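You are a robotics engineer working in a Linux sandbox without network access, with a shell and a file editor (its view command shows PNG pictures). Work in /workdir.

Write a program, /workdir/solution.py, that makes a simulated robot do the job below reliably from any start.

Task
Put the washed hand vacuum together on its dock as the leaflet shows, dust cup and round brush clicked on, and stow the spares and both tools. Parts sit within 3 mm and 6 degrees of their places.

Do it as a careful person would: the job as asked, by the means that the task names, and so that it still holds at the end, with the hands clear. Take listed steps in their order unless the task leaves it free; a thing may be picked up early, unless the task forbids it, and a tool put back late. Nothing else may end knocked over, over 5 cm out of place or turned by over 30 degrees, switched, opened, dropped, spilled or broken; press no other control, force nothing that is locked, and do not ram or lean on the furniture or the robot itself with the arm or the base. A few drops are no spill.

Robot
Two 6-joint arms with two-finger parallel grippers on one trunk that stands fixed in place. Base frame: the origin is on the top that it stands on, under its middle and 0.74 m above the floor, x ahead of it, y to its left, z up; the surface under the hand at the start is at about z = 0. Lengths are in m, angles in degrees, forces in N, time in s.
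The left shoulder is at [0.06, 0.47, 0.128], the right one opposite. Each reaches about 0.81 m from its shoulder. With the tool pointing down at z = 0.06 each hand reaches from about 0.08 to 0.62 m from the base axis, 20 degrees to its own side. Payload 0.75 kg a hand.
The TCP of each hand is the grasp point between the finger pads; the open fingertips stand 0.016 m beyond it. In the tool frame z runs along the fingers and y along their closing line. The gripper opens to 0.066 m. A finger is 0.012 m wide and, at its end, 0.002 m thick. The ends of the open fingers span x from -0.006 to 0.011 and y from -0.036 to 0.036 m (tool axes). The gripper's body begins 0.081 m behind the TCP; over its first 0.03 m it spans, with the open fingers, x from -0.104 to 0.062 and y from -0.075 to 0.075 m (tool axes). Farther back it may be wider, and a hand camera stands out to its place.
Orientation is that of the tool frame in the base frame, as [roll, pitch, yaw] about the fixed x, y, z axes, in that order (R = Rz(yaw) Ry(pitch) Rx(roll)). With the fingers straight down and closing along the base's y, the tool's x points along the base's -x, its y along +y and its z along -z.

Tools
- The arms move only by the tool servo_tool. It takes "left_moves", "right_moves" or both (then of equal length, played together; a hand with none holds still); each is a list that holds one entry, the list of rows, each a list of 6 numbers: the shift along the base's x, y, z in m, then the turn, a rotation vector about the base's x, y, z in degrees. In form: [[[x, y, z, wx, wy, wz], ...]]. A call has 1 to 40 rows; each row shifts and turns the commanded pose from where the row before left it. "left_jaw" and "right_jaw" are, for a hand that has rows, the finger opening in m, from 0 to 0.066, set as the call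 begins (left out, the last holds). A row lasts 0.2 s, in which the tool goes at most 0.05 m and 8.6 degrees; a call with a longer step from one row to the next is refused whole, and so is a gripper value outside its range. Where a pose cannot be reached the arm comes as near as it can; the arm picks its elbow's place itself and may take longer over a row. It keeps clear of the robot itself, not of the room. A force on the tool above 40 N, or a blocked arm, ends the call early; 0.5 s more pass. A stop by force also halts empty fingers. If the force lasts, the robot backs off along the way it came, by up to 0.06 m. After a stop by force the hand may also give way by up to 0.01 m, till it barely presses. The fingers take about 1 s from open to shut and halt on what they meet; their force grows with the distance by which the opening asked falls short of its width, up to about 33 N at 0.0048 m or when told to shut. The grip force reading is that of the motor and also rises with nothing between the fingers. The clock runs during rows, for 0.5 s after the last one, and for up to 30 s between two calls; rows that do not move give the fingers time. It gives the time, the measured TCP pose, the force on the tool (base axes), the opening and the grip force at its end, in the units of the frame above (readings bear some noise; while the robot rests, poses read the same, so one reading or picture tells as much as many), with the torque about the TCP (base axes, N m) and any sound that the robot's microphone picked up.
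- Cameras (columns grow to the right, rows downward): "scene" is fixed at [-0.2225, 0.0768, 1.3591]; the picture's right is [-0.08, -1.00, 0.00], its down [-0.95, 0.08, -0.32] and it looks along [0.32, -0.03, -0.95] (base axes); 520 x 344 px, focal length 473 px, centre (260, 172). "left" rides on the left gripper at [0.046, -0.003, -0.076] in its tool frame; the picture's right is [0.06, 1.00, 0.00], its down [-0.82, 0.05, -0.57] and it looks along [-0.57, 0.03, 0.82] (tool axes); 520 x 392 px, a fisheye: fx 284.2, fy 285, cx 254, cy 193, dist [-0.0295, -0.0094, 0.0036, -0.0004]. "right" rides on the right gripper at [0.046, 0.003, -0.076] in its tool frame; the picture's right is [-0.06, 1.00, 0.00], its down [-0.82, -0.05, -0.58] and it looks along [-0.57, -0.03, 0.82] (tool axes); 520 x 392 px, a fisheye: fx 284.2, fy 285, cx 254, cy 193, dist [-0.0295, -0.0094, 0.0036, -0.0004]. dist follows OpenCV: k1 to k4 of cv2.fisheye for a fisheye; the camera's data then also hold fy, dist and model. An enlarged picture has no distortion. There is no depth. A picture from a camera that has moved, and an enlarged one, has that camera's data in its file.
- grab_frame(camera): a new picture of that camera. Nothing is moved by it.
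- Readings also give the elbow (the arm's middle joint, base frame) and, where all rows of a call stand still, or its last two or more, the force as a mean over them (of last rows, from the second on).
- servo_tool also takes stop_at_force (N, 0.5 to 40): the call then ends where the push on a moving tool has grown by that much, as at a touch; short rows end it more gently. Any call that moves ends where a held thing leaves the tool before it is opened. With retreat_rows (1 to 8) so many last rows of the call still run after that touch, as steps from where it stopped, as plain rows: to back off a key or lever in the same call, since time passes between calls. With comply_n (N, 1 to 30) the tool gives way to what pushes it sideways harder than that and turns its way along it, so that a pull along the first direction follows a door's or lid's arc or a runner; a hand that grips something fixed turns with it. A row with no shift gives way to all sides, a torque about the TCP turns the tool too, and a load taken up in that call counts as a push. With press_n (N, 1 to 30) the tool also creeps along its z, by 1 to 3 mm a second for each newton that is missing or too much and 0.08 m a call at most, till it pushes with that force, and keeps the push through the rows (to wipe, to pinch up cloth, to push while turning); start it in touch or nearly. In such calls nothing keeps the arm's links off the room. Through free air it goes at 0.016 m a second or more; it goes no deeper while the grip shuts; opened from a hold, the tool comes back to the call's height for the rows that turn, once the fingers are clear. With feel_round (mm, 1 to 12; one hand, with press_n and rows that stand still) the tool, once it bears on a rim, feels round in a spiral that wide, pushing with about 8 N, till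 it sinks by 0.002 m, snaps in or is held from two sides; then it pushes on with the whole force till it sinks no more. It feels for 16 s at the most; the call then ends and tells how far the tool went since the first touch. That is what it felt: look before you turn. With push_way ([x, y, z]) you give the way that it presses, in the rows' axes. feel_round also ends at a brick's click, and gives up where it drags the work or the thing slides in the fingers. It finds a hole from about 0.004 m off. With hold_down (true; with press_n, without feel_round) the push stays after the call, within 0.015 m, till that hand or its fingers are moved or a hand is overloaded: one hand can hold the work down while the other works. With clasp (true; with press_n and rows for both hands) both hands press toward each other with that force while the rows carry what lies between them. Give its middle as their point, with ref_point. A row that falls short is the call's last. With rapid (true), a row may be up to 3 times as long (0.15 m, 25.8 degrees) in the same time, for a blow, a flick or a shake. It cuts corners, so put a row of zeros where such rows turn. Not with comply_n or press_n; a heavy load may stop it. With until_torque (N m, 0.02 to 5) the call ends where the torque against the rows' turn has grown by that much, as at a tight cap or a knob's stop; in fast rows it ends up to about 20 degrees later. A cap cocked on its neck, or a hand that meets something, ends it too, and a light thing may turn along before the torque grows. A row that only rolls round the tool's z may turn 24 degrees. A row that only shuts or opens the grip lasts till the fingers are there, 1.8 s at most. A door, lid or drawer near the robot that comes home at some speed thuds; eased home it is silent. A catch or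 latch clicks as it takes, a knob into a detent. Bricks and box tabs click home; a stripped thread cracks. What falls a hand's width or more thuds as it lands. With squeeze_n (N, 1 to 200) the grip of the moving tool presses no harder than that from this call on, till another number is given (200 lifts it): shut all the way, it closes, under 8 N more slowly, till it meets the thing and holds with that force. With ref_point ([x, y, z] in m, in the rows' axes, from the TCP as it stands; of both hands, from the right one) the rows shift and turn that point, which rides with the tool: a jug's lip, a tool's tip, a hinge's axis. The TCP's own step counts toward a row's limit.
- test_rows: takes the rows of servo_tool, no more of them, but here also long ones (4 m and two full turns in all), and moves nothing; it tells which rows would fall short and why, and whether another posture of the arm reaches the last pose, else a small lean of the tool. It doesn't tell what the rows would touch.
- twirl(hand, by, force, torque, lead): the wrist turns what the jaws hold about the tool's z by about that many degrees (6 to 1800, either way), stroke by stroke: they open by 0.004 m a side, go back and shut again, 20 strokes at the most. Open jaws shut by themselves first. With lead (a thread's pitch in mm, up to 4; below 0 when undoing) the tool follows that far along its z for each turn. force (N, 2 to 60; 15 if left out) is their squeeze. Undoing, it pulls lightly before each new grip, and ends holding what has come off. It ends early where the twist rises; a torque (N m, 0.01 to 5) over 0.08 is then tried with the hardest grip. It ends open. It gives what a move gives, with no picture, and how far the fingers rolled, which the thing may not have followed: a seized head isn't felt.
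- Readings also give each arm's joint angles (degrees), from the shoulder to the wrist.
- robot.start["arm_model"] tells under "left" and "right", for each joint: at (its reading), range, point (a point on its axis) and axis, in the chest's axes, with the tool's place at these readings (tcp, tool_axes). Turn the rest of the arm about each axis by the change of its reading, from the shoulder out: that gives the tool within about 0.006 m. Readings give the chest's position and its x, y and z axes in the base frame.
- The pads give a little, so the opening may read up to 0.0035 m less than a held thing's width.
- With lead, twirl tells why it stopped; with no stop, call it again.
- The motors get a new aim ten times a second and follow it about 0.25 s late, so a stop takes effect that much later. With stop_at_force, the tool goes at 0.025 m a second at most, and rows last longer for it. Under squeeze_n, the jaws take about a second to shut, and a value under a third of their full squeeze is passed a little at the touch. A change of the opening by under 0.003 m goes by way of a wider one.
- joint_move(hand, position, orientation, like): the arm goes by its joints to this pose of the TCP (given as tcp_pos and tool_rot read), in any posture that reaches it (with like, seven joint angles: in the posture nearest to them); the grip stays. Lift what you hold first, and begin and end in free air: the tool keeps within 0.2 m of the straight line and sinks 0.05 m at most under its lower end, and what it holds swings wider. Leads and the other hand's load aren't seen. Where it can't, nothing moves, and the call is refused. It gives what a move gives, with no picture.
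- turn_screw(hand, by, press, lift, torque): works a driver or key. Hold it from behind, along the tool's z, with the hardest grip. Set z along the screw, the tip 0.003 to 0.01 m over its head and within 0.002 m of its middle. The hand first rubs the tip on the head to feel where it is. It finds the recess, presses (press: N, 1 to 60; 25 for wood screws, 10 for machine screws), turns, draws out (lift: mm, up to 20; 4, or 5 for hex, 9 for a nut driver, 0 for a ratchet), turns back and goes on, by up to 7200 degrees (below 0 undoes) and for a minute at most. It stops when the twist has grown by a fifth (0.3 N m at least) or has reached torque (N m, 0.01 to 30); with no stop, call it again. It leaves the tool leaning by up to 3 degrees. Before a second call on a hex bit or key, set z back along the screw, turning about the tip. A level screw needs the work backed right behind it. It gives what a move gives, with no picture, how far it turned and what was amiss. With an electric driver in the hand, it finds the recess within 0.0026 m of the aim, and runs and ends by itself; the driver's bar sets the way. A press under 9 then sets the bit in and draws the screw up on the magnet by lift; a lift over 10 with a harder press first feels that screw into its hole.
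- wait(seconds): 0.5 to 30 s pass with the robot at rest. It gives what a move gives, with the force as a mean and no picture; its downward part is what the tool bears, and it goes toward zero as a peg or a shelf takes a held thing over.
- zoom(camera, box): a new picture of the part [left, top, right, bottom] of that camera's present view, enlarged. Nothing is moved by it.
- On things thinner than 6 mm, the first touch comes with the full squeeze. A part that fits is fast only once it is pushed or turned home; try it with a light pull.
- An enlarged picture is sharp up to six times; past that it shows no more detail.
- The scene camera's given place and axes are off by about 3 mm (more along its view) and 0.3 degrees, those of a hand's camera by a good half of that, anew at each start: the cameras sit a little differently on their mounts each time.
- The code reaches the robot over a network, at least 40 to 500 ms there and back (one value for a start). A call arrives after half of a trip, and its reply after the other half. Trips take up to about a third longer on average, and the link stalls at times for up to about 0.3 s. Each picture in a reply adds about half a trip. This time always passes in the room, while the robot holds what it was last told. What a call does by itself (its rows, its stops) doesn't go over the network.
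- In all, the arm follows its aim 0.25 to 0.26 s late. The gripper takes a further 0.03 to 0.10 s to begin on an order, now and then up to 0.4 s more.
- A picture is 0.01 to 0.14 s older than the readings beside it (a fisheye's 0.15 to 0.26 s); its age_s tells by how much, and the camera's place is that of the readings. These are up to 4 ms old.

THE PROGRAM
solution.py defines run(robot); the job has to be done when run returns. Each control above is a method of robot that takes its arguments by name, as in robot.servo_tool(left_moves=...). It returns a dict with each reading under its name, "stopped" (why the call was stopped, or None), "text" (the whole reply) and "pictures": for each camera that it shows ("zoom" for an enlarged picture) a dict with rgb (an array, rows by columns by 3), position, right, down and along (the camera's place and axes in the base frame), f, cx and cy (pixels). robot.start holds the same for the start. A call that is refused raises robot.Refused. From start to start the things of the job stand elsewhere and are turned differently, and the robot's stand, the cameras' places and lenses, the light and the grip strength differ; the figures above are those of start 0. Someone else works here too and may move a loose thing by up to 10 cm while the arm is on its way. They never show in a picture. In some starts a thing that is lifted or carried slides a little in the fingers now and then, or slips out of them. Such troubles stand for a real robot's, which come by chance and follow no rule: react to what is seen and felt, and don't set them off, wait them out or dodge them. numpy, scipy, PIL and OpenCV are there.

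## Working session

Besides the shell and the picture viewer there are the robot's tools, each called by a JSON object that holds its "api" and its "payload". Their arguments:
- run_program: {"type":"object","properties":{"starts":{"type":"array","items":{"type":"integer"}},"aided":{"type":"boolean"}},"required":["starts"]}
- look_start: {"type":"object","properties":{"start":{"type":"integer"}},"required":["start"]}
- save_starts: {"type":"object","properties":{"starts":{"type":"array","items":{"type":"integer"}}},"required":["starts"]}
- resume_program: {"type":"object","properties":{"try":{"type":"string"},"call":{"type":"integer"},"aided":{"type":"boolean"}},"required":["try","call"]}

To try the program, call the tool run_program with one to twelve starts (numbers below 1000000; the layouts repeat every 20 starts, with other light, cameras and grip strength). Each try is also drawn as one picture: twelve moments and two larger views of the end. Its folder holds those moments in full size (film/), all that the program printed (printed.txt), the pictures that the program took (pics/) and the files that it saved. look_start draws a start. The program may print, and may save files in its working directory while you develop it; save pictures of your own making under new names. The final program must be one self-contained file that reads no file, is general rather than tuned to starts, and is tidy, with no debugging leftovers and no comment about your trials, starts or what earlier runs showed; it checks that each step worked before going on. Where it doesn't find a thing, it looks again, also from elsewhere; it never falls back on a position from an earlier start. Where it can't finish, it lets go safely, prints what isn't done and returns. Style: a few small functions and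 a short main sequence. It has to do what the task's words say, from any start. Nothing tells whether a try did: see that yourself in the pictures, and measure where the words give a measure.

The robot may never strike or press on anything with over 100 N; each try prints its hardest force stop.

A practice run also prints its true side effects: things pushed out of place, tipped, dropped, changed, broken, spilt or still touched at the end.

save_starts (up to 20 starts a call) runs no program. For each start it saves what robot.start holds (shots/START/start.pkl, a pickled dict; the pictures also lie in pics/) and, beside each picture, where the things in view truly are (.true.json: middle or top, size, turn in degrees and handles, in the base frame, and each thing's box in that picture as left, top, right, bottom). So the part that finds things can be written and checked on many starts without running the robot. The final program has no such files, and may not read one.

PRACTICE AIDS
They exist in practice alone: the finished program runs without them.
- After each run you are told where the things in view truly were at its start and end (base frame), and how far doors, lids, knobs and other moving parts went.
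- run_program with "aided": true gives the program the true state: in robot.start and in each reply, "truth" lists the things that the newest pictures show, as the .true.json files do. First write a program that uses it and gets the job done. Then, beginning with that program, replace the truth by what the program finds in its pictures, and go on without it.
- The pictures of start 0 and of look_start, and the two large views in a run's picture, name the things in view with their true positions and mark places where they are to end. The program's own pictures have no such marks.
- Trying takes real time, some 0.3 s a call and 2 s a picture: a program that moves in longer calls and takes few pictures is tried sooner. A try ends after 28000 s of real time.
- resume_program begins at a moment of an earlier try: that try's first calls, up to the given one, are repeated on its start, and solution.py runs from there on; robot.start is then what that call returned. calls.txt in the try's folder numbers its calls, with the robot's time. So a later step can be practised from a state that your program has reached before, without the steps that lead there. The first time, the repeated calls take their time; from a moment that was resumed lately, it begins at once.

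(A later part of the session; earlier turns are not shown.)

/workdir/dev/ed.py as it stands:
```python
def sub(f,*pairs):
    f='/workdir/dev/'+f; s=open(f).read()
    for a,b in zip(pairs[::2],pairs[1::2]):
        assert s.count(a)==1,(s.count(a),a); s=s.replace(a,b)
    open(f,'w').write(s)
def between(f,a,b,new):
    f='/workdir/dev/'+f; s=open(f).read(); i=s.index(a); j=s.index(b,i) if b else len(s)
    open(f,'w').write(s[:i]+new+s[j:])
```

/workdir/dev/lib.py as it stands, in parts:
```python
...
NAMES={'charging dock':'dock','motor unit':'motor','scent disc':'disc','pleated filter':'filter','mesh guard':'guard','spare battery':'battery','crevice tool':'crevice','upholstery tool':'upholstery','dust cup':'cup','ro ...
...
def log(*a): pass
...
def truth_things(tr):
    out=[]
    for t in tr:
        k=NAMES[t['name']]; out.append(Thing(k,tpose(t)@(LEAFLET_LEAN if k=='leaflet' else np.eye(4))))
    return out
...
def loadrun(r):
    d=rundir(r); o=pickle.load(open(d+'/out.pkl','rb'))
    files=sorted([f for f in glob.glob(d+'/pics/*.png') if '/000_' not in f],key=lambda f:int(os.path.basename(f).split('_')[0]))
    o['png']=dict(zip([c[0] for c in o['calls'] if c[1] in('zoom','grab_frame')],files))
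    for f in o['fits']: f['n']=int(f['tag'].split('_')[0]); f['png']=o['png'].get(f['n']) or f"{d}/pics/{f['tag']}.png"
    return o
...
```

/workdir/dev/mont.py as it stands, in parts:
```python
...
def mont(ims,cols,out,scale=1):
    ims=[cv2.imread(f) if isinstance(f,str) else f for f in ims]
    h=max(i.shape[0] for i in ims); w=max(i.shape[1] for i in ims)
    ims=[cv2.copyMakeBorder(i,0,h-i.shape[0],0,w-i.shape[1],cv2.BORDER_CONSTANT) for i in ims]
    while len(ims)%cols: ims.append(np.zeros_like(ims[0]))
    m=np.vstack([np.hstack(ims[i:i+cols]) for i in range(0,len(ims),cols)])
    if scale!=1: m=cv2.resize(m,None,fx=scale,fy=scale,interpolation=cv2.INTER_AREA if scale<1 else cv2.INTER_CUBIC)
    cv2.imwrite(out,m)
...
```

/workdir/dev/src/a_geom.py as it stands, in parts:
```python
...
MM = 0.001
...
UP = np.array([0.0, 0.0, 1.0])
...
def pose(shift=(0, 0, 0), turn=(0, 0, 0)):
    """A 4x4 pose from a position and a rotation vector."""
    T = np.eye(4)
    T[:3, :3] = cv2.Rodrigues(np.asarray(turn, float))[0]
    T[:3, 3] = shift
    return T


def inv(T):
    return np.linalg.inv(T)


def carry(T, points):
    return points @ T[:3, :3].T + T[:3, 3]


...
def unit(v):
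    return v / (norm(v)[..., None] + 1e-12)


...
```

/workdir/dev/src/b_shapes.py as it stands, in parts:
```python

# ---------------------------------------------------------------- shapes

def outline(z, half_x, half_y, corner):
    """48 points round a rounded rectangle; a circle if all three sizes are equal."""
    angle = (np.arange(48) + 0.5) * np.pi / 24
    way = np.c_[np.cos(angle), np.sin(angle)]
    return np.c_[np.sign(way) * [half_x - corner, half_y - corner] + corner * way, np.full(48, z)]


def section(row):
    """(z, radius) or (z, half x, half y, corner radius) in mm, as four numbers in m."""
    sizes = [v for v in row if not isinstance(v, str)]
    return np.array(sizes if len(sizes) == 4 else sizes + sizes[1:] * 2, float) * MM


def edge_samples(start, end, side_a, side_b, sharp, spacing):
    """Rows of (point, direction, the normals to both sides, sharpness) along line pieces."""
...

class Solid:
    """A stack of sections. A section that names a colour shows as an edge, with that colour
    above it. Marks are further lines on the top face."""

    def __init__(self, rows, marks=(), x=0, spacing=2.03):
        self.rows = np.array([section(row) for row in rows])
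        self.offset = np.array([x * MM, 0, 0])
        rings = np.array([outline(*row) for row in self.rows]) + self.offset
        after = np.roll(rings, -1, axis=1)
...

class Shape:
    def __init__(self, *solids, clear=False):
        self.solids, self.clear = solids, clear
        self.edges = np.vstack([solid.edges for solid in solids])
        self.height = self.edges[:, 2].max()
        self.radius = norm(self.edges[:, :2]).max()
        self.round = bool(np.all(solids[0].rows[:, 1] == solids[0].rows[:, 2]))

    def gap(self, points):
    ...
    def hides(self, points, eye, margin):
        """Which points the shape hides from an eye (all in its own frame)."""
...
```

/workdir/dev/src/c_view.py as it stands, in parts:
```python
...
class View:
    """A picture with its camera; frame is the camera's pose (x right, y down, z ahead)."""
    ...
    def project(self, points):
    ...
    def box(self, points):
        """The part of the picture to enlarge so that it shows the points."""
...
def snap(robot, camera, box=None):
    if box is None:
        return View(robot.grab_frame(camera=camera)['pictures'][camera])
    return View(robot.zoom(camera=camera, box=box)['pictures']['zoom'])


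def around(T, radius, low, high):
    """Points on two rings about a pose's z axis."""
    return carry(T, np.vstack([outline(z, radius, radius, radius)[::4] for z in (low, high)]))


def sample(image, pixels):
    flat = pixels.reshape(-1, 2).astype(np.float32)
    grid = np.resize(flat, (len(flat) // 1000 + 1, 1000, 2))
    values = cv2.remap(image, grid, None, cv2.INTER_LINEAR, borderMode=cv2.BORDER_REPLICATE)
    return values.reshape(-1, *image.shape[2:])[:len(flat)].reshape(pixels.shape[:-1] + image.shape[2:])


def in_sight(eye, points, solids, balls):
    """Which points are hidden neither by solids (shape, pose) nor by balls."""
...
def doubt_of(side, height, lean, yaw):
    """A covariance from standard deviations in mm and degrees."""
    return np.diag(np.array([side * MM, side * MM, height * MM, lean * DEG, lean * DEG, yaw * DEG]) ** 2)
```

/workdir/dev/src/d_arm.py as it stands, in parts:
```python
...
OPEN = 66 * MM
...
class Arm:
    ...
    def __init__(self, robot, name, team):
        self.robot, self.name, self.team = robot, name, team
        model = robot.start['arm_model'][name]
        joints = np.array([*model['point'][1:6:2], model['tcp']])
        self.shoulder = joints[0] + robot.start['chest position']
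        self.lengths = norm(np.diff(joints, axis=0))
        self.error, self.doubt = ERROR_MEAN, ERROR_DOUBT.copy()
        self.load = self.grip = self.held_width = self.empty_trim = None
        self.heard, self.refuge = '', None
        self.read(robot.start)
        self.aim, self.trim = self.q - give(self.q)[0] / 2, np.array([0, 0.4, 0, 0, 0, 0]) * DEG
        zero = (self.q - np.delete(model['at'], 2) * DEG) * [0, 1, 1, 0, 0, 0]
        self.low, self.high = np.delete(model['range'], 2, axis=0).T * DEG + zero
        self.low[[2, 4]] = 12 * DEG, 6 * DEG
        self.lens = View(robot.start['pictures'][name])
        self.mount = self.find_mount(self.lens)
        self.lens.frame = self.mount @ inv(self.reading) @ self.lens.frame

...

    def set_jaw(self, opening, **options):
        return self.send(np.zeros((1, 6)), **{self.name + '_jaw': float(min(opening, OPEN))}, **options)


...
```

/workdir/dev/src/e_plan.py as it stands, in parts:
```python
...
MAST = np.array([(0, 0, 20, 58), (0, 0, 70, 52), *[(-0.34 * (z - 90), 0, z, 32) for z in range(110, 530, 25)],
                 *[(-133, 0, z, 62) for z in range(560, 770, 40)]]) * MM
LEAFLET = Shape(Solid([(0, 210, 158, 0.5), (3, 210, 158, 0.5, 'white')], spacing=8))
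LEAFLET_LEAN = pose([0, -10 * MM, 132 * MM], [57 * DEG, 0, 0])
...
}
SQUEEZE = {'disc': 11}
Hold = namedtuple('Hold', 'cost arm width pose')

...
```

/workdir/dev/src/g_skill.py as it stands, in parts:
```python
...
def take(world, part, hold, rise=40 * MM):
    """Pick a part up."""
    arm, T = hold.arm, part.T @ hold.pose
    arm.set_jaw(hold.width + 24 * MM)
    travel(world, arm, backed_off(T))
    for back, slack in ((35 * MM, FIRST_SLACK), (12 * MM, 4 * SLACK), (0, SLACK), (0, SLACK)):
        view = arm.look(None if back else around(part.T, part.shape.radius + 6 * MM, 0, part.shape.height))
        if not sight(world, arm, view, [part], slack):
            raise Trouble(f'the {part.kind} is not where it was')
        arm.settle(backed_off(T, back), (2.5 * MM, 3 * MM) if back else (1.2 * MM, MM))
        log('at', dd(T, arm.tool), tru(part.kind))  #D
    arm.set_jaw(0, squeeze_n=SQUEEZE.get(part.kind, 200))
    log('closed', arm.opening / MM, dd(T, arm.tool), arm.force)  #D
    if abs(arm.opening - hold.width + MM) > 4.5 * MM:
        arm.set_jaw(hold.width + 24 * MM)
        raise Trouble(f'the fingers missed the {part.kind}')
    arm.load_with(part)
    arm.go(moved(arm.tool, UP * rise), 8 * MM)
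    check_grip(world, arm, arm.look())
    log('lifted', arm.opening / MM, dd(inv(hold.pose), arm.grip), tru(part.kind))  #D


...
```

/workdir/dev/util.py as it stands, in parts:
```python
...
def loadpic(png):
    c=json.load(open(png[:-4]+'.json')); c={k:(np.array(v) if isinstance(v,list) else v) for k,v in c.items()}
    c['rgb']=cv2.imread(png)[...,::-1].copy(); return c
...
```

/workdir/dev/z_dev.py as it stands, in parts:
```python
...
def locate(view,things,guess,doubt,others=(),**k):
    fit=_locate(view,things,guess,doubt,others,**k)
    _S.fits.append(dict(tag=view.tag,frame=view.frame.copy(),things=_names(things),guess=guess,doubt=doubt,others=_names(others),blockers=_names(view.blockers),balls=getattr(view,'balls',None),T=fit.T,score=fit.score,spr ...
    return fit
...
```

```bash
cd /workdir/runs; for s in 20 21 22 23 24 25 26 27 28 49; do echo == $s; grep -E "DROP|LATER|TROUBLE|closed" 016_start$s/log.txt | sed -E 's/  +/ /g; s/(closed [0-9.]+).*/\1/' | cut -c1-150 | awk '/LATER/{sub(/.*LATER [a-z]+/,"  ->");printf "%s\n",$0;next} /closed/{printf "%s ",$4;next} /DROP/{sub(/.*DROP/,"");printf "%s",$0;next} {print}'; done; cd ../dev; ./lg 16:21 38 100
```

```text
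== 20
22.80  0.10 [175.2 55.56 103.43] disc xyz [177, 62, 6] yaw 127.0 tilt 0 foot 0  -> xyz [177, 62, 6] yaw 127.0 tilt 0 foot 0
78 t85 TROUBLE the guard is not where it was
22.10  0.06 [ 464.22 -210.44 58.93] upholstery xyz [463, -208, 30] yaw -88.0 tilt 0 foot 0  -> xyz [463, -208, 30] yaw -88.0 tilt 0 foot 0
== 21
20.60  0.12 [487. 219.22 117.57] cup xyz [496, 295, 27] yaw 173.0 tilt 90 foot -5  -> xyz [496, 295, 27] yaw 173.0 tilt 90 foot -5
42.90  0.11 [ 150. -206.79 113.6 ] brush xyz [148, -207, 28] yaw 43.0 tilt 0 foot 0  -> xyz [148, -207, 28] yaw 43.0 tilt 0 foot 0
10.10  0.10 [108.48 13.29 104.88] crevice xyz [150, 109, 12] yaw 152.0 tilt 97 foot -11  -> xyz [150, 109, 12] yaw 152.0 tilt 97 foot -11
== 22
37.80  0.16 [223.98 182.65 165.85] guard xyz [225, 182, 26] yaw 109.0 tilt 0 foot 0  -> xyz [225, 182, 26] yaw 109.0 tilt 0 foot 0
39.30  0.12 [242.52 99.4 118.6 ] battery xyz [263, 20, 15] yaw -58.0 tilt 90 foot 0  -> xyz [263, 20, 15] yaw -58.0 tilt 90 foot 0
10.20  0.19 [131.13 -24.73 186.13] crevice xyz [67, 67, 12] yaw -160.0 tilt 97 foot -11  -> xyz [67, 67, 12] yaw -160.0 tilt 97 foot -11
== 23
26.50  0.09 [224.84 34.75 92.66] filter xyz [233, 42, 28] yaw 141.0 tilt 0 foot 0 | filter xyz [350, 348, 28] yaw -63.0 tilt 0 foot 0  -> xyz [233, 42, 28] yaw 141.0 tilt 0 foot 0 | filter xyz [350, 348, 28] yaw -63.0 tilt 0 foot 0
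35.10  0.08 [ 434.37 -280.19 83.1 ] guard xyz [574, -301, 26] yaw -53.0 tilt 180 foot 0  -> xyz [574, -301, 26] yaw -53.0 tilt 180 foot 0
24.30  0.19 [ 305.62 -362.34 184.7 ] crevice xyz [340, -285, 12] yaw 161.0 tilt 97 foot -11  -> xyz [340, -285, 12] yaw 161.0 tilt 97 foot -11
== 24
10.20  0.08 [ 421.23 -181.58 81.92] crevice xyz [418, -183, 58] yaw -155.0 tilt 0 foot 0  -> xyz [418, -183, 58] yaw -155.0 tilt 0 foot 0
41.50  0.16 [ 357.43 -280.82 164.24] brush xyz [669, -265, 20] yaw -97.0 tilt 81 foot -15  -> xyz [669, -265, 20] yaw -97.0 tilt 81 foot -15
53.20  0.10 [197.98 94.29 88.12] motor xyz [132, 176, 26] yaw 40.0 tilt 87 foot -9  -> xyz [132, 176, 26] yaw 40.0 tilt 87 foot -9
== 25
39.40  0.06 [ 359.94 -154.58 59.74] battery xyz [361, -158, 31] yaw -8.0 tilt 0 foot 0  -> xyz [361, -158, 31] yaw -8.0 tilt 0 foot 0
22.30  0.11 [435.04 -54.17 110.5 ] disc xyz [409, -75, 6] yaw -8.0 tilt 0 foot 0  -> xyz [409, -75, 6] yaw -8.0 tilt 0 foot 0
24.50  0.16 [242.4 1.02 161.44] crevice xyz [237, 66, 12] yaw 15.0 tilt 97 foot -11  -> xyz [237, 66, 12] yaw 15.0 tilt 97 foot -11
== 26
21.60  0.08 [158.67 163.61 83.7 ] cup xyz [159, 163, 53] yaw 26.0 tilt 0 foot 0  -> xyz [159, 163, 53] yaw 26.0 tilt 0 foot 0
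35.00  0.11 [251.24 167.79 113.43] guard xyz [238, 67, 19] yaw -3.0 tilt 90 foot -5  -> xyz [238, 67, 19] yaw -3.0 tilt 90 foot -5
29.10  0.20 [198.22 51.76 194.81] battery xyz [265, -15, 15] yaw -55.0 tilt 90 foot 0  -> xyz [265, -15, 15] yaw -55.0 tilt 90 foot 0
== 27
39.20  0.06 [ 222.27 -334.01 57.04] battery xyz [226, -339, 31] yaw -30.0 tilt 0 foot 0  -> xyz [226, -339, 31] yaw -30.0 tilt 0 foot 0
20.70  0.07 [535.65 331.99 72.06] cup xyz [474, 301, 27] yaw 118.0 tilt 90 foot -9  -> xyz [474, 301, 27] yaw 118.0 tilt 90 foot -9
21.80  0.06 [387.03 267.37 67.98] disc xyz [387, 268, 6] yaw -18.0 tilt 0 foot 0  -> xyz [387, 268, 6] yaw -18.0 tilt 0 foot 0
== 28
39.20  0.18 [ 141.86 -274.01 176.56] battery xyz [143, -276, 31] yaw 21.0 tilt 0 foot 0  -> xyz [143, -276, 31] yaw 21.0 tilt 0 foot 0
21.80  0.11 [ 338.17 -383.43 107.09] upholstery xyz [418, -289, 15] yaw 97.0 tilt 99 foot -6  -> xyz [418, -289, 15] yaw 97.0 tilt 99 foot -6
24.20  0.18 [ 403.35 -358.41 177.57] crevice xyz [386, -313, 12] yaw 20.0 tilt 97 foot -11  -> xyz [386, -313, 12] yaw 20.0 tilt 97 foot -11
== 49
26.40  0.12 [234.4 330.95 125.22] filter xyz [133, 212, 15] yaw -23.0 tilt 90 foot -6 | filter xyz [355, 244, 28] yaw 124.0 tilt 0 foot 0  -> xyz [133, 212, 15] yaw -23.0 tilt 90 foot -6 | filter xyz [355, 244, 28] yaw 124.0 tilt 0 foot 0
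54.90  0.11 [ 89.27 14.43 112.69] upholstery xyz [72, -51, 15] yaw -107.0 tilt 99 foot -6  -> xyz [72, -51, 15] yaw -107.0 tilt 99 foot -6
37.80  0.09 [ 89.61 237.34 88.49] guard xyz [36, 81, 19] yaw -11.0 tilt 90 foot -5  -> xyz [36, 81, 19] yaw -11.0 tilt 90 foot -5
40 viewpoint (0, 0, 0, 0) 0.00 0.00
42 sight left dock 0.82 220 [15.64 28.7 -21.6 4.3 -2.2 -0.9]
42 error [0.12 0.1 -0.14 -4.6 -0.2 -0.3] [-0.7 1.6 4.0 -0.8 1.1 2.5] [-0.1 0.0 0.3]
42 viewpoint (0, 0, 0, 0) 0.00 0.00
44 sight left dock 0.69 539 [2.21 -0.4 1.3 1.0 -1.4 0.1]
44 error [0.43 0.11 -0.0 -5.6 -0.3 -0.2] [0.6 4.5 3.7 3.1 3.5 0.8] [-0.6 0.7 -0.1]
44 viewpoint (0, 0, 0, 0) 0.00 0.00
46 sight left dock 0.70 403 [3.81 1.2 0.7 -0.0 -0.8 0.2]
46 error [0.56 0.13 -0.1 -5.8 -0.4 0.0] [0.4 5.1 3.8 2.5 1.5 3.1] [-0.2 1.0 -0.2]
47 viewpoint (0, 0, 0, 0) 0.00 0.00
49 sight right dock 0.83 31 [1.13 -13.1 -10.5 -1.6 -0.7 0.5]
49 error [-0.04 0.23 -0.0 1.7 -0.2 0.4] [0.7 0.8 3.5 0.4 0.1 0.3] [0.0 0.0 -0.0]
49 viewpoint (0, 0, 0, 0) 0.00 0.00
51 sight right dock 0.80 650 [2. 2.39 0.8 -0.2 -1. 1.0]
51 error [-0.22 0.24 -0.0 2.5 -0.0 0.9] [1.1 -0.9 3.5 -0.4 0.2 0.2] [0.1 0.2 -0.4]
51 viewpoint (0, 0, 0, 0) 0.00 0.00
53 sight right dock 0.77 385 [1.41 -2.3 1.0 -0.0 0.1 -0.0]
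53 error [-0.32 0.25 0.0 2.5 -0.1 0.6] [0.9 -0.5 3.4 -2.3 1.4 -1.5] [0.1 0.0 -0.3]
58 sight left cup 0.41 404 [-2.2 -7.59 1.7 0.4 0.0 0.3]
59 at [-2.58 0.61 35.1 -0.2 -0.1 -0.0] cup xyz [488, 221, 53] yaw 102.0 tilt 0 foot 0
60 sight left cup 0.40 407 [-0.39 0.0 -0.6 0.0 0.2 0.1]
61 at [-2.19 0.35 11.1 -0.1 -0.2 0.2] cup xyz [488, 221, 53] yaw 102.0 tilt 0 foot 0
62 sight left cup 0.40 405 [0.22 0.0 -0.3 0.1 -0.1 0.7]
63 at [-1. 0.07 0.84 -0.2 -0.1 -0.2] cup xyz [488, 221, 53] yaw 102.0 tilt 0 foot 0
64 sight left cup 0.41 406 [0.09 -0.0 0.2 0.0 -0.0 0.4]
64 at [-1.02 0.11 0.5 -0.2 -0.0 -0.7] cup xyz [488, 221, 53] yaw 102.0 tilt 0 foot 0
65 closed 20.60 [-1.69 0.5 -2.0 0.1 0.1 -0.6] [-0.6 0. 4.5]
67 grip 0.39 354 [-0.26 0.0 0.2 -0.1 -0.1 0.0]
67 lifted 20.60 [-2.17 -0.1 -1.9 0. -0.3 -0.7] cup xyz [487, 221, 93] yaw 101.0 tilt 0 foot 41
69 SOUND heard thud
72 DROP 0.12 [487. 219.22 117.5] cup xyz [496, 295, 27] yaw 173.0 tilt 90 foot -5
74 LATER cup xyz [496, 295, 27] yaw 173.0 tilt 90 foot -5
78 sight right brush 0.66 113 [1.39 0.6 -1. -0.3 0.4 0.2]
79 at [-0.55 -2.22 34.3 0.0 0.1 0.1] brush xyz [147, -207, 28] yaw 42.0 tilt 0 foot 0
80 sight right brush 0.59 112 [-0.31 0.0 0.6 -0.2 -0.0 -0.4]
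81 at [-1.33 -0.83 13.3 0.2 0.1 0.3] brush xyz [147, -207, 28] yaw 42.0 tilt 0 foot 0
82 sight right brush 0.39 116 [-0.56 -0.3 0.9 0.2 0.0 0.0]
83 at [-0.41 0.31 0.1 -0.1 0.1 -0.0] brush xyz [147, -207, 28] yaw 42.0 tilt 0 foot 0
84 sight right brush 0.43 125 [-0.1 -0.07 0.3 -0.1 0.0 -0.4]
84 at [-0.39 0.27 -0.1 0.0 0.1 0.3] brush xyz [147, -207, 28] yaw 42.0 tilt 0 foot 0
85 closed 42.90 [-0.39 -0.0 -0.6 -0.0 0.1 0.3] [-1.6 -1.7 4.6]
87 grip 0.60 119 [0.55 0.4 -0.4 -0.0 0.1 -0.3]
87 lifted 42.90 [-0.84 -0.8 -0.0 0.1 -0.0 0.6] brush xyz [149, -207, 69] yaw 42.0 tilt 0 foot 41
89 SOUND heard thud
92 DROP 0.11 [150. -206.79 113.6] brush xyz [148, -207, 28] yaw 43.0 tilt 0 foot 0
94 LATER brush xyz [148, -207, 28] yaw 43.0 tilt 0 foot 0
98 sight left crevice 0.73 187 [-1.85 2.3 -1.4 0.2 -0.0 0.0]
```

```bash
cd /workdir/dev; cat > /tmp/a.py <<'E'
import sys; sys.path.insert(0,'/workdir/dev')
from lib import *
o=loadrun('16:20')
for c in o['calls']:
    if c[1]=='servo_tool' and 'squeeze_n' in c[2]: print(c[0],c[2],{k:v for k,v in c[3].items() if 'finger' in k or 'opening' in k})
L=[c for c in o['calls'] if c[1]=='zoom' and c[2]['camera']=='scene']
for c in L[:3]+L[7:8]:
    p=loadpic(o['png'][c[0]]); print(c[2],p['rgb'].shape,p['f'],p['cx'],p['cy'])
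print([k[:2] for k in o['kept']])
p=loadpic(o['png'][o['kept'][0][0]]); print(p['f'],p['cx'],p['cy'])
ims=[]
for r in('16:20','16:26','16:49'):
    o=loadrun(r)
    ims+=[cv2.imread(o['png'][k[0]]) for k in o['kept'] if k[1]=='hand']
mont(ims,6,'/tmp/m.png',0.62)
E
python3 /tmp/a.py
```

```text
65 {'left_moves': [[[0.0, 0.0, 0.0, 0.0, 0.0, 0.0]]], 'left_jaw': 0.0, 'squeeze_n': 11} {'left_opening': 0.0228, 'left_finger_force': 9.9, 'right_opening': 0.066, 'right_finger_force': 0.0}
92 {'right_moves': [[[0.0, 0.0, 0.0, 0.0, 0.0, 0.0]]], 'right_jaw': 0.0, 'squeeze_n': 200} {'left_opening': 0.066, 'left_finger_force': 0.0, 'right_opening': 0.0221, 'right_finger_force': 26.8}
{'camera': 'scene', 'box': [0, 0, 87, 58]} (344, 520, 3) 2691.5 1542.1 1020.1
{'camera': 'scene', 'box': [87, 0, 174, 58]} (344, 520, 3) 2691.5 1028.1 1020.1
{'camera': 'scene', 'box': [174, 0, 261, 58]} (344, 520, 3) 2691.5 512.1 1020.1
{'camera': 'scene', 'box': [87, 57, 174, 115]} (344, 520, 3) 2691.5 1028.1 682.1
[(4, 'before'), (42, 'hand'), (44, 'hand'), (46, 'hand'), (49, 'hand'), (51, 'hand'), (53, 'hand'), (101, 'kinds'), (102, 'after')]
453.8 260.0 172.0
```

View /tmp/m.png

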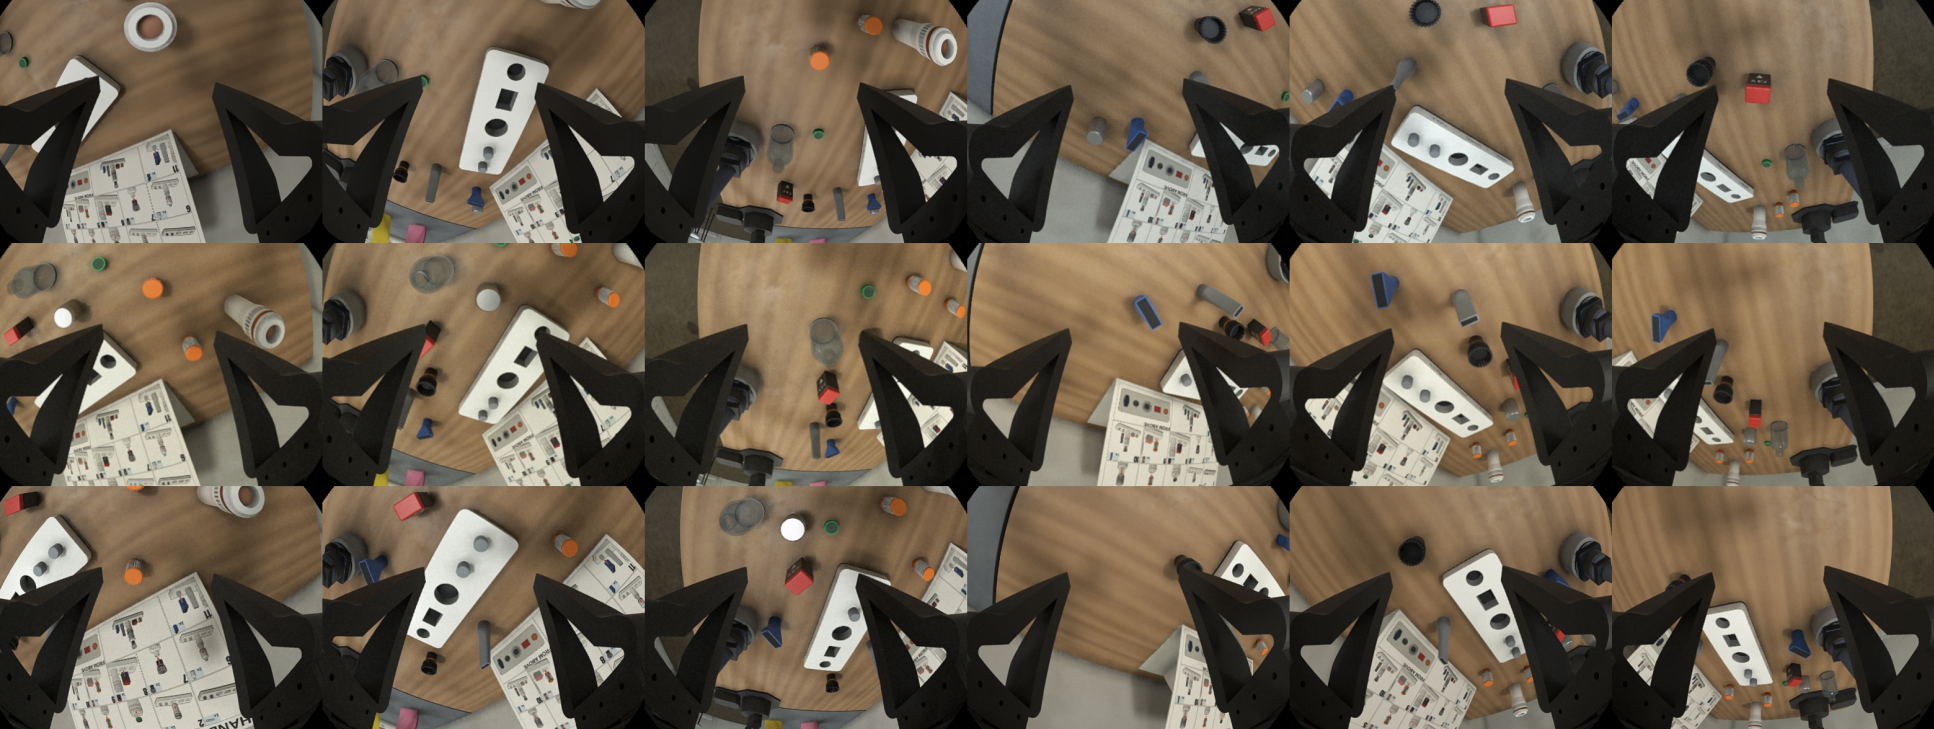

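```bash
cd /workdir/dev; cat > mos.py <<'E'
from lib import *
class Mosaic:
    """Stand-in for the scene camera, from 36 tiles."""
    def __init__(s,r,tag):
        s.o=o=loadrun(r); k=[k for k in o['kept'] if k[1]==tag][0]; s.truth=k[2]; s.balls=k[3]; n=k[0]
        s.full=loadpic(o['png'][n]); s.reply=o['calls'][n-1][3]; s.count=0
        s.servo=[c[3] for c in o['calls'][:n] if c[1]=='servo_tool'][-1]
        f=f'/tmp/mos_{r}_{tag}.png'
        if not os.path.exists(f):
            big=np.zeros((344*6,520*6,3),np.uint8); big[:]=cv2.resize(s.full['rgb'],None,fx=6,fy=6,interpolation=cv2.INTER_CUBIC)
            for i in range(n+1,n+37):
                p=loadpic(o['png'][i]); a=6*s.full['f']/p['f']
                M=np.array([[a,0,6*s.full['cx']-0.5-a*(p['cx']-0.5)],[0,a,6*s.full['cy']-0.5-a*(p['cy']-0.5)]])
                w=cv2.warpAffine(p['rgb'],M,big.shape[1::-1],flags=cv2.INTER_CUBIC,borderMode=cv2.BORDER_REPLICATE)
                m=cv2.warpAffine(np.ones(p['rgb'].shape[:2],np.float32),M,big.shape[1::-1])>0.2
                big[m]=w[m]
            cv2.imwrite(f,big)
        s.big=cv2.imread(f)
        s.start=pickle.load(open('/workdir/shots/%s/start.pkl'%r.split(':')[1],'rb'))
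    def grab_frame(s,camera): return dict(pictures={camera:s.full})
    def zoom(s,camera,box):
        s.count+=1
        k=min(520/(box[2]-box[0]),344/(box[3]-box[1])); p=dict(s.full); p['f']=k*p['f']; p.pop('fy',None)
        p['cx']=260+k*(s.full['cx']-(box[0]+box[2])/2); p['cy']=172+k*(s.full['cy']-(box[1]+box[3])/2); a=k/6
        M=np.array([[a,0,p['cx']-0.5-a*(6*s.full['cx']-0.5)],[0,a,p['cy']-0.5-a*(6*s.full['cy']-0.5)]])
        p['rgb']=cv2.warpAffine(s.big if a>0.7 else cv2.GaussianBlur(s.big,(0,0),0.45/a),M,(520,344),flags=cv2.INTER_CUBIC,borderMode=cv2.BORDER_REPLICATE)
        return dict(pictures={'zoom':p})
RUNS=['16:%d'%s for s in(20,21,22,23,24,25,26,27,28,49)]
E
cat > /tmp/a.py <<'E'
import sys; sys.path.insert(0,'/workdir/dev')
from mos import *
ims=[]
for r in RUNS:
    m=Mosaic(r,'after'); v=View(m.full)
    for t in m.truth:
        if t['tilt']>10 and t['name']!='leaflet':
            z=m.zoom('scene',v.box(around(pose(t['centre']),0.06,0,0.01)))['pictures']['zoom']
            ims.append(z['rgb'][:,88:432,::-1].copy()); cv2.putText(ims[-1],r+' '+NAMES[t['name']],(5,25),0,0.8,(0,255,255),2)
mont(ims,6,'/tmp/m.png',0.8)
E

```

```text
(no output)
```

{"api": "save_starts", "payload": {"starts": [20,21,22,23,24,25,26,27,28,49,30,31,32,33,34,35,36,37,38,39]}}

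```text
shots/20: start.pkl, pics/000_scene.true.json, pics/000_right.true.json, pics/000_left.true.json
shots/21: start.pkl, pics/000_scene.true.json, pics/000_right.true.json, pics/000_left.true.json
shots/22: start.pkl, pics/000_scene.true.json, pics/000_right.true.json, pics/000_left.true.json
shots/23: start.pkl, pics/000_scene.true.json, pics/000_right.true.json, pics/000_left.true.json
shots/24: start.pkl, pics/000_scene.true.json, pics/000_right.true.json, pics/000_left.true.json
shots/25: start.pkl, pics/000_scene.true.json, pics/000_right.true.json, pics/000_left.true.json
shots/26: start.pkl, pics/000_scene.true.json, pics/000_right.true.json, pics/000_left.true.json
shots/27: start.pkl, pics/000_scene.true.json, pics/000_right.true.json, pics/000_left.true.json
shots/28: start.pkl, pics/000_scene.true.json, pics/000_right.true.json, pics/000_left.true.json
shots/49: start.pkl, pics/000_scene.true.json, pics/000_right.true.json, pics/000_left.true.json
shots/30: start.pkl, pics/000_scene.true.json, pics/000_right.true.json, pics/000_left.true.json
shots/31: start.pkl, pics/000_scene.true.json, pics/000_right.true.json, pics/000_left.true.json
shots/32: start.pkl, pics/000_scene.true.json, pics/000_right.true.json, pics/000_left.true.json
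shots/33: start.pkl, pics/000_scene.true.json, pics/000_right.true.json, pics/000_left.true.json
shots/34: start.pkl, pics/000_scene.true.json, pics/000_right.true.json, pics/000_left.true.json
shots/35: start.pkl, pics/000_scene.true.json, pics/000_right.true.json, pics/000_left.true.json
shots/36: start.pkl, pics/000_scene.true.json, pics/000_right.true.json, pics/000_left.true.json
shots/37: start.pkl, pics/000_scene.true.json, pics/000_right.true.json, pics/000_left.true.json
shots/38: start.pkl, pics/000_scene.true.json, pics/000_right.true.json, pics/000_left.true.json
shots/39: start.pkl, pics/000_scene.true.json, pics/000_right.true.json, pics/000_left.true.json
```

```bash
cd /workdir/dev; python3 /tmp/a.py && echo ok
```

```text
ok
```

View /tmp/m.png

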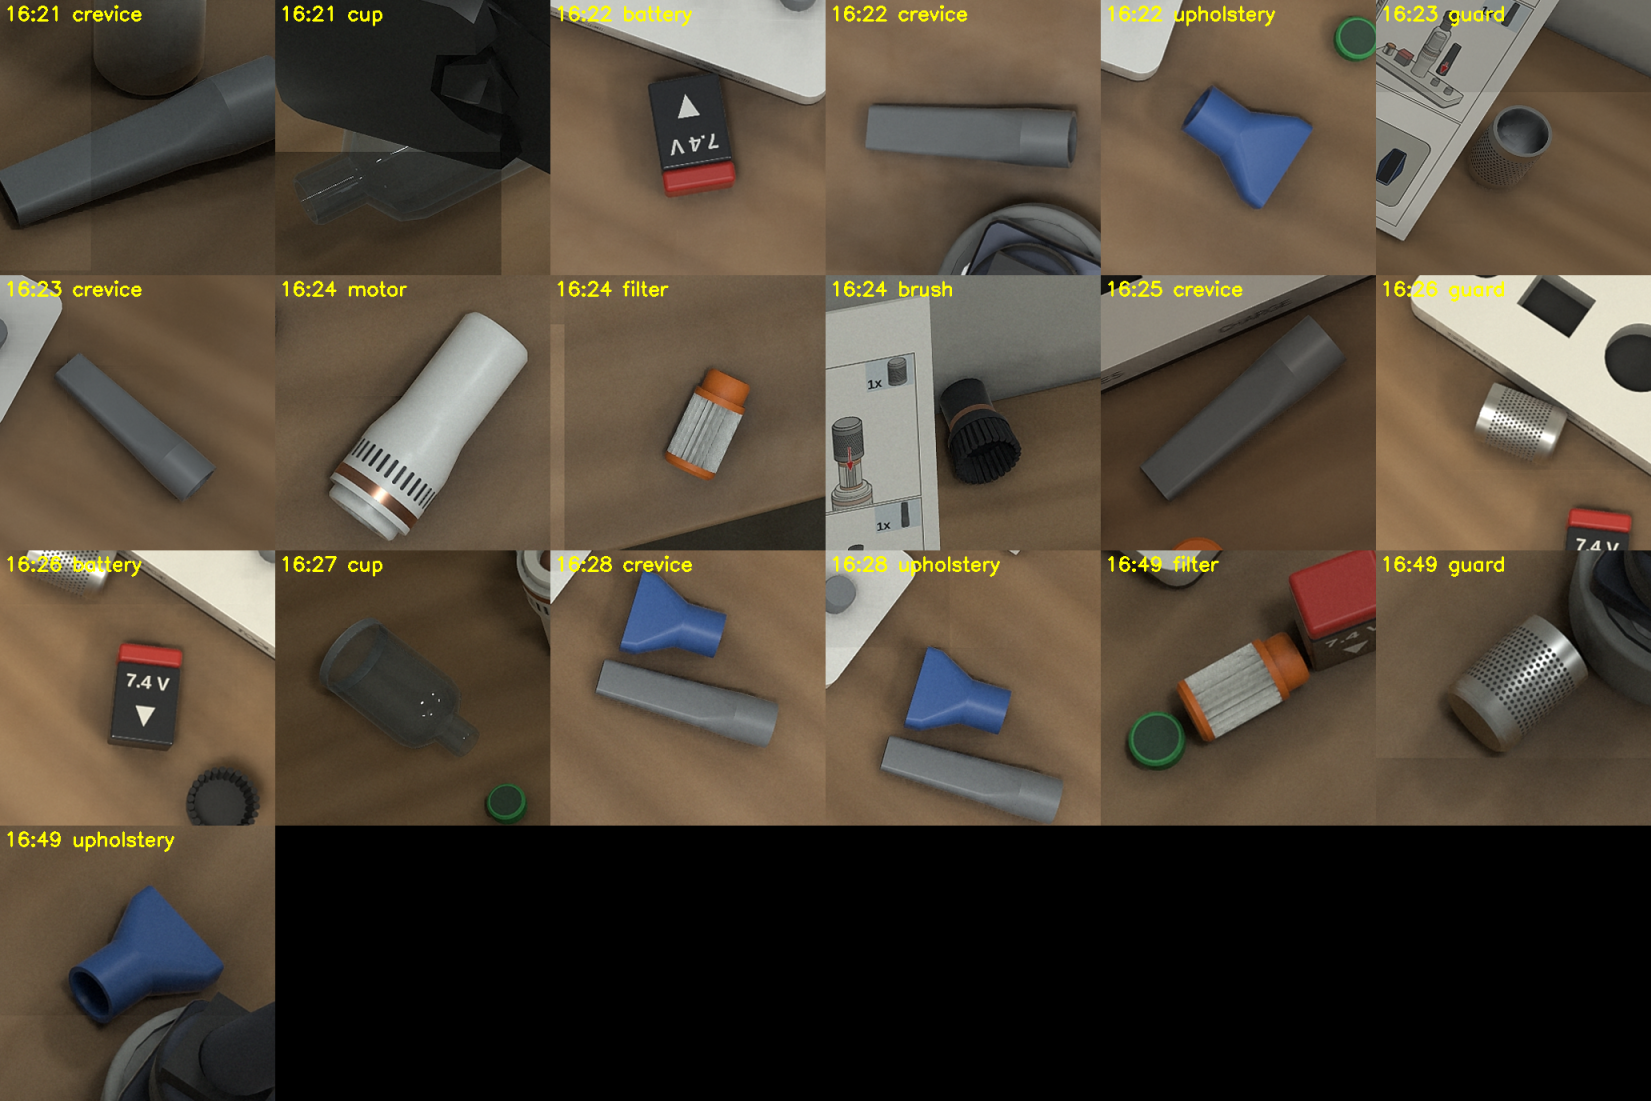

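```bash
cd /workdir/dev; cat > /tmp/e.py <<'E'
import sys; sys.path.insert(0,'/workdir/dev')
from ed import *
sub('src/g_skill.py',", squeeze_n=SQUEEZE.get(part.kind, 200))",")")
sub('src/e_plan.py',"SQUEEZE = {'disc': 11}\n","","Solid([(0, 210, 158, 0.5), (3","Solid([(0, 210, 158, 0.5), (3")
sub('src/d_arm.py',"def set_jaw(self, opening, **options):","def set_jaw(self, opening):","float(min(opening, OPEN))}, **options)","float(min(opening, OPEN))})")
between('src/b_shapes.py','class Solid:','class Shape:','''def side_gap(x, y, half_x, half_y, corner):
    dx, dy = abs(x) - half_x + corner, abs(y) - half_y + corner
    return np.hypot(dx.clip(0), dy.clip(0)) + np.maximum(dx, dy).clip(None, 0) - corner


class Solid:
    """A stack of sections. A section that names a colour shows as an edge, with that colour
    above it. Marks are patches on the two end faces."""

    def __init__(self, rows, marks=(), x=0, spacing=2.03):
        self.rows = np.array([section(row) for row in rows])
        self.offset = np.array([x * MM, 0, 0])
        self.edges = self.find_edges(rows, marks, spacing * MM)
        self.skin = self.find_skin(rows, marks, 1.3 * spacing * MM)

    def find_edges(self, rows, marks, spacing):
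        rings = np.array([outline(*row) for row in self.rows]) + self.offset
        after = np.roll(rings, -1, axis=1)
        top = np.tile(UP, (48, 1))
        walls = unit(np.cross(after[:-1] - rings[1:], after[1:] - rings[:-1]))
        faces = [-top, *walls, top]
        edges = [edge_samples(rings[i], after[i], faces[i], faces[i + 1], isinstance(row[-1], str), spacing)
                 for i, row in enumerate(rows)]
        edges += [edge_samples(rings[i], rings[i + 1], wall, np.roll(wall, 1, axis=0), 0, spacing)
                  for i, wall in enumerate(walls)]
        for x, row in marks:
            ring, face = outline(*section(row)) + [x * MM, 0, 0], top if row[0] else -top
            edges.append(edge_samples(ring, np.roll(ring, -1, axis=0), face, face, 1, spacing))
        return np.vstack(edges)

    def find_skin(self, rows, marks, spacing):
        """Rows of (point, radius, colour number, normal) of spots that cover the surface."""
        half = np.array([*self.rows[:, 1:3].max(axis=0), self.rows[-1, 0] / 2])
        grid = np.stack(np.meshgrid(*[np.arange(-h, h + spacing, spacing) for h in half]), axis=-1).reshape(-1, 3)
        grid += self.offset + UP * half
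        near = grid[abs(self.gap(grid)) < spacing / 2]
        normals = unit(np.array([self.gap(near + d) - self.gap(near - d) for d in np.eye(3) * spacing / 2]).T)
        points = near - normals * self.gap(near)[:, None]
        colour = np.zeros(len(points))
        for row in rows:
            if row[-1] in COLOURS:
                colour[points[:, 2] > (row[0] - 0.1) * MM] = list(COLOURS).index(row[-1])
        for x, row in marks:
            inside = side_gap(points[:, 0] - x * MM, points[:, 1], *section(row)[1:]) < 0
            colour[inside & (abs(points[:, 2] - row[0] * MM) < MM)] = list(COLOURS).index(row[-1])
        return np.c_[points, np.full(len(points), spacing), colour, normals]

    def gap(self, points):
        """About how far points lie outside the solid (below 0: inside)."""
        x, y, z = np.moveaxis(points - self.offset, -1, 0)
        side = side_gap(x, y, *(np.interp(z, self.rows[:, 0], self.rows[:, i]) for i in (1, 2, 3)))
        above = np.maximum(z - self.rows[-1, 0], self.rows[0, 0] - z)
        return np.hypot(side.clip(0), above.clip(0)) + np.maximum(side, above).clip(None, 0)


''')
sub('src/b_shapes.py',"        self.height = self.edges","        self.skin = np.random.default_rng(0).permutation(np.vstack([solid.skin for solid in solids]))\n        self.height = self.edges",
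"# ---------------------------------------------------------------- shapes\n","""# ---------------------------------------------------------------- shapes

COLOURS = dict.fromkeys('white grey black wood steel smoke copper orange red blue green felt'.split())

""")
E
python3 /tmp/e.py; cat > /tmp/a.py <<'E'
import sys; sys.path.insert(0,'/workdir/dev')
from mos import *
G=np.array([(x,y,0) for x in np.arange(0,0.5,0.01) for y in np.arange(-0.4,0.4,0.01)])
D=[]
WOOD=np.array([1.25,0.95,0.68])
def gather(v,z,t,T,src):
    sk=t.shape.skin[:1500]; eye=v.frame[:3,3]; P=carry(T,sk[:,:3]); w=np.sum(sk[:,5:]@T[:3,:3].T*unit(eye-P),1)
    ok=(w>0.25)&(np.random.rand(len(w))<w)&~t.shape.hides(sk[:,:3],carry(inv(T),eye),-0.5*MM)
    c=sample(z.tone-25,z.project(P[ok]))*z.gain
    for cc,l in zip(c[:200],sk[ok,4]): D.append((list(COLOURS)[int(l)]+' '+t.kind,*cc))
for r in RUNS:
    m=Mosaic(r,'before'); v=View(m.full); ths=truth_things(m.truth); balls=np.vstack(m.balls+[MAST])
    ok=in_sight(v.frame[:3,3],G,[],balls)&(sample(v.free,v.project(G))>0.99)
    c=sample(v.tone-25,v.project(G[ok])); v.gain=WOOD/np.median(c,0); print(r,np.median(c,0),end=' ')
    ok&=in_sight(v.frame[:3,3],G,[(t.shape,t.T) for t in ths],balls)
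    for cc in sample(v.tone-25,v.project(G[ok]))[::3]: D.append(('wood x',*cc*v.gain))
    for t in ths:
        pts=around(t.T,t.shape.radius+0.02,0,t.shape.height)
        z=snap(m,'scene',v.box(pts)); z.balls=balls
        f=locate(z,[(t.shape,np.eye(4))],t.T,doubt_of(8,0.3,0.2,1),[(o.shape,o.T) for o in ths if o is not t])
        b=v.box(pts); z.gain=v.gain*v.rgb[b[1]:b[3],b[0]:b[2]].mean((0,1))/z.rgb.mean((0,1))
        print(t.kind[:3],'%.2f'%f.score,end=' ')
        if f.score>0.33: gather(v,z,t,f.T,r)
    print((z.gain/v.gain).round(2))
for k in sorted({d[0] for d in D}):
    c=np.array([d[1:] for d in D if d[0]==k]); L=np.log(c+0.15); F=np.c_[L.mean(1),L[:,0]-L[:,2],L[:,1]-(L[:,0]+L[:,2])/2]
    print('%-18s'%k,len(c),np.median(c,0).round(2),*[np.percentile(F[:,i],[5,50,95]).round(2) for i in range(3)])
E
python3 /tmp/a.py
```

```text
16:20 [97.7708 80.1413 60.4162] doc 0.79 mot 0.72 dis 0.94 fil 0.74 gua 0.46 bat 0.57 fil 0.72 cre 0.68 uph 0.75 cup 0.48 bru 0.50 [0.89 0.88 0.88]
16:21 [97.6278 80.6463 60.8223] doc 0.42 mot 0.67 dis 0.81 fil 0.75 gua 0.62 bat 0.85 fil 0.00 cre 0.83 uph 0.91 cup 0.00 bru 0.81 [1.24 1.24 1.25]
16:22 [117.522   95.5671  72.8436] doc 0.73 mot 0.68 dis 0.82 fil 0.65 gua 0.62 bat 0.56 fil 0.65 cre 0.74 uph 0.79 cup 0.52 bru 0.45 [0.97 0.97 0.97]
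16:23 [92.1017 74.571  55.5969] doc 0.77 mot 0.75 dis 0.85 fil 0.67 gua 0.48 bat 0.53 fil 0.70 cre 0.75 uph 0.78 cup 0.54 bru 0.56 [0.93 0.93 0.93]
16:24 [115.28    96.1449  73.9648] doc 0.79 mot 0.62 dis 0.88 fil 0.63 gua 0.54 bat 0.48 fil 0.69 cre 0.78 uph 0.88 cup 0.52 bru 0.54 [1.08 1.08 1.08]
16:25 [102.601   78.2502  55.3072] doc 0.69 mot 0.54 dis 0.93 fil 0.67 gua 0.57 bat 0.72 fil 0.65 cre 0.64 uph 0.76 cup 0.37 bru 0.49 [1.26 1.27 1.28]
16:26 [131.4092 103.6752  73.8159] doc 0.76 mot 0.72 dis 0.81 fil 0.68 gua 0.56 bat 0.46 fil 0.67 cre 0.69 uph 0.89 cup 0.46 bru 0.42 [0.93 0.93 0.93]
16:27 [106.429   85.4381  60.6627] doc 0.82 mot 0.70 dis 0.88 fil 0.69 gua 0.73 bat 0.69 fil 0.64 cre 0.74 uph 0.89 cup 0.51 bru 0.64 [1.17 1.17 1.18]
16:28 [108.1485  87.4203  65.6231] doc 0.77 mot 0.65 dis 0.85 fil 0.68 gua 0.75 bat 0.62 fil 0.70 cre 0.73 uph 0.76 cup 0.53 bru 0.51 [0.87 0.87 0.87]
16:49 [109.0968  89.1203  65.7948] doc 0.83 mot 0.70 dis 0.88 fil 0.66 gua 0.69 bat 0.53 fil 0.69 cre 0.75 uph 0.78 cup 0.47 bru 0.65 [1.08 1.08 1.08]
black battery      465 [0.34 0.27 0.22] [-1.13 -0.86 -0.49] [0.19 0.31 0.5 ] [-0.04 -0.    0.04]
black brush        1976 [0.32 0.29 0.27] [-1.39 -0.81 -0.42] [0.01 0.07 0.42] [-0.02  0.    0.03]
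black crevice      122 [0.43 0.41 0.39] [-0.66 -0.58 -0.51] [0.05 0.08 0.12] [-0.01  0.01  0.02]
black dock         227 [0.41 0.4  0.38] [-0.81 -0.61  0.16] [0.04 0.08 0.16] [-0.    0.01  0.02]
black upholstery   961 [0.41 0.41 0.39] [-0.69 -0.58 -0.5 ] [-0.22  0.07  0.11] [-0.04  0.    0.02]
blue upholstery    995 [0.51 0.6  0.86] [-0.7  -0.25  0.11] [-0.62 -0.43 -0.08] [-0.1  -0.07 -0.03]
copper brush       24 [0.82 0.46 0.23] [-0.71 -0.47 -0.35] [0.64 0.9  1.1 ] [-0.04 -0.02  0.01]
copper motor       351 [1.09 0.8  0.6 ] [-0.47 -0.03  0.57] [0.11 0.56 0.9 ] [-0.05 -0.02  0.02]
felt disc          425 [0.56 0.72 0.56] [-0.35 -0.28 -0.19] [-0.07  0.    0.03] [0.17 0.19 0.42]
green disc         299 [0.54 1.01 0.55] [-0.88 -0.2   0.06] [-0.15 -0.06  0.2 ] [0.33 0.54 0.61]
grey crevice       1400 [0.82 0.77 0.71] [-0.5  -0.09  0.24] [0.06 0.13 0.26] [-0.01  0.    0.02]
grey dock          294 [1.15 1.13 1.08] [-0.36  0.24  0.29] [0.03 0.06 0.1 ] [0.   0.01 0.02]
grey guard         1206 [1.26 1.19 1.09] [0.15 0.28 0.93] [0.09 0.12 0.19] [-0.    0.01  0.02]
orange filter      1930 [1.93 0.97 0.41] [-0.32  0.08  0.22] [0.96 1.31 1.4 ] [-0.03  0.04  0.07]
red battery        1408 [1.68 0.58 0.5 ] [-0.41 -0.05  0.15] [0.77 1.02 1.23] [-0.46 -0.39 -0.21]
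smoke cup          1578 [0.79 0.71 0.61] [-0.36 -0.16  0.02] [0.08 0.23 0.33] [0.   0.02 0.03]
steel guard        644 [0.84 0.68 0.52] [-0.48 -0.2   0.12] [0.19 0.35 0.5 ] [-0.01  0.01  0.03]
white dock         1479 [2.04 1.94 1.79] [-0.05  0.73  0.79] [0.1  0.13 0.2 ] [0.01 0.01 0.02]
white filter       680 [1.17 1.07 0.94] [-0.25  0.18  0.34] [0.14 0.18 0.47] [-0.03  0.01  0.03]
white motor        1471 [1.59 1.45 1.3 ] [-0.13  0.46  0.79] [0.1  0.17 0.37] [-0.    0.01  0.02]
wood x             10601 [1.24 0.94 0.67] [-0.15  0.07  0.25] [0.26 0.52 0.57] [0.01 0.02 0.03]
```

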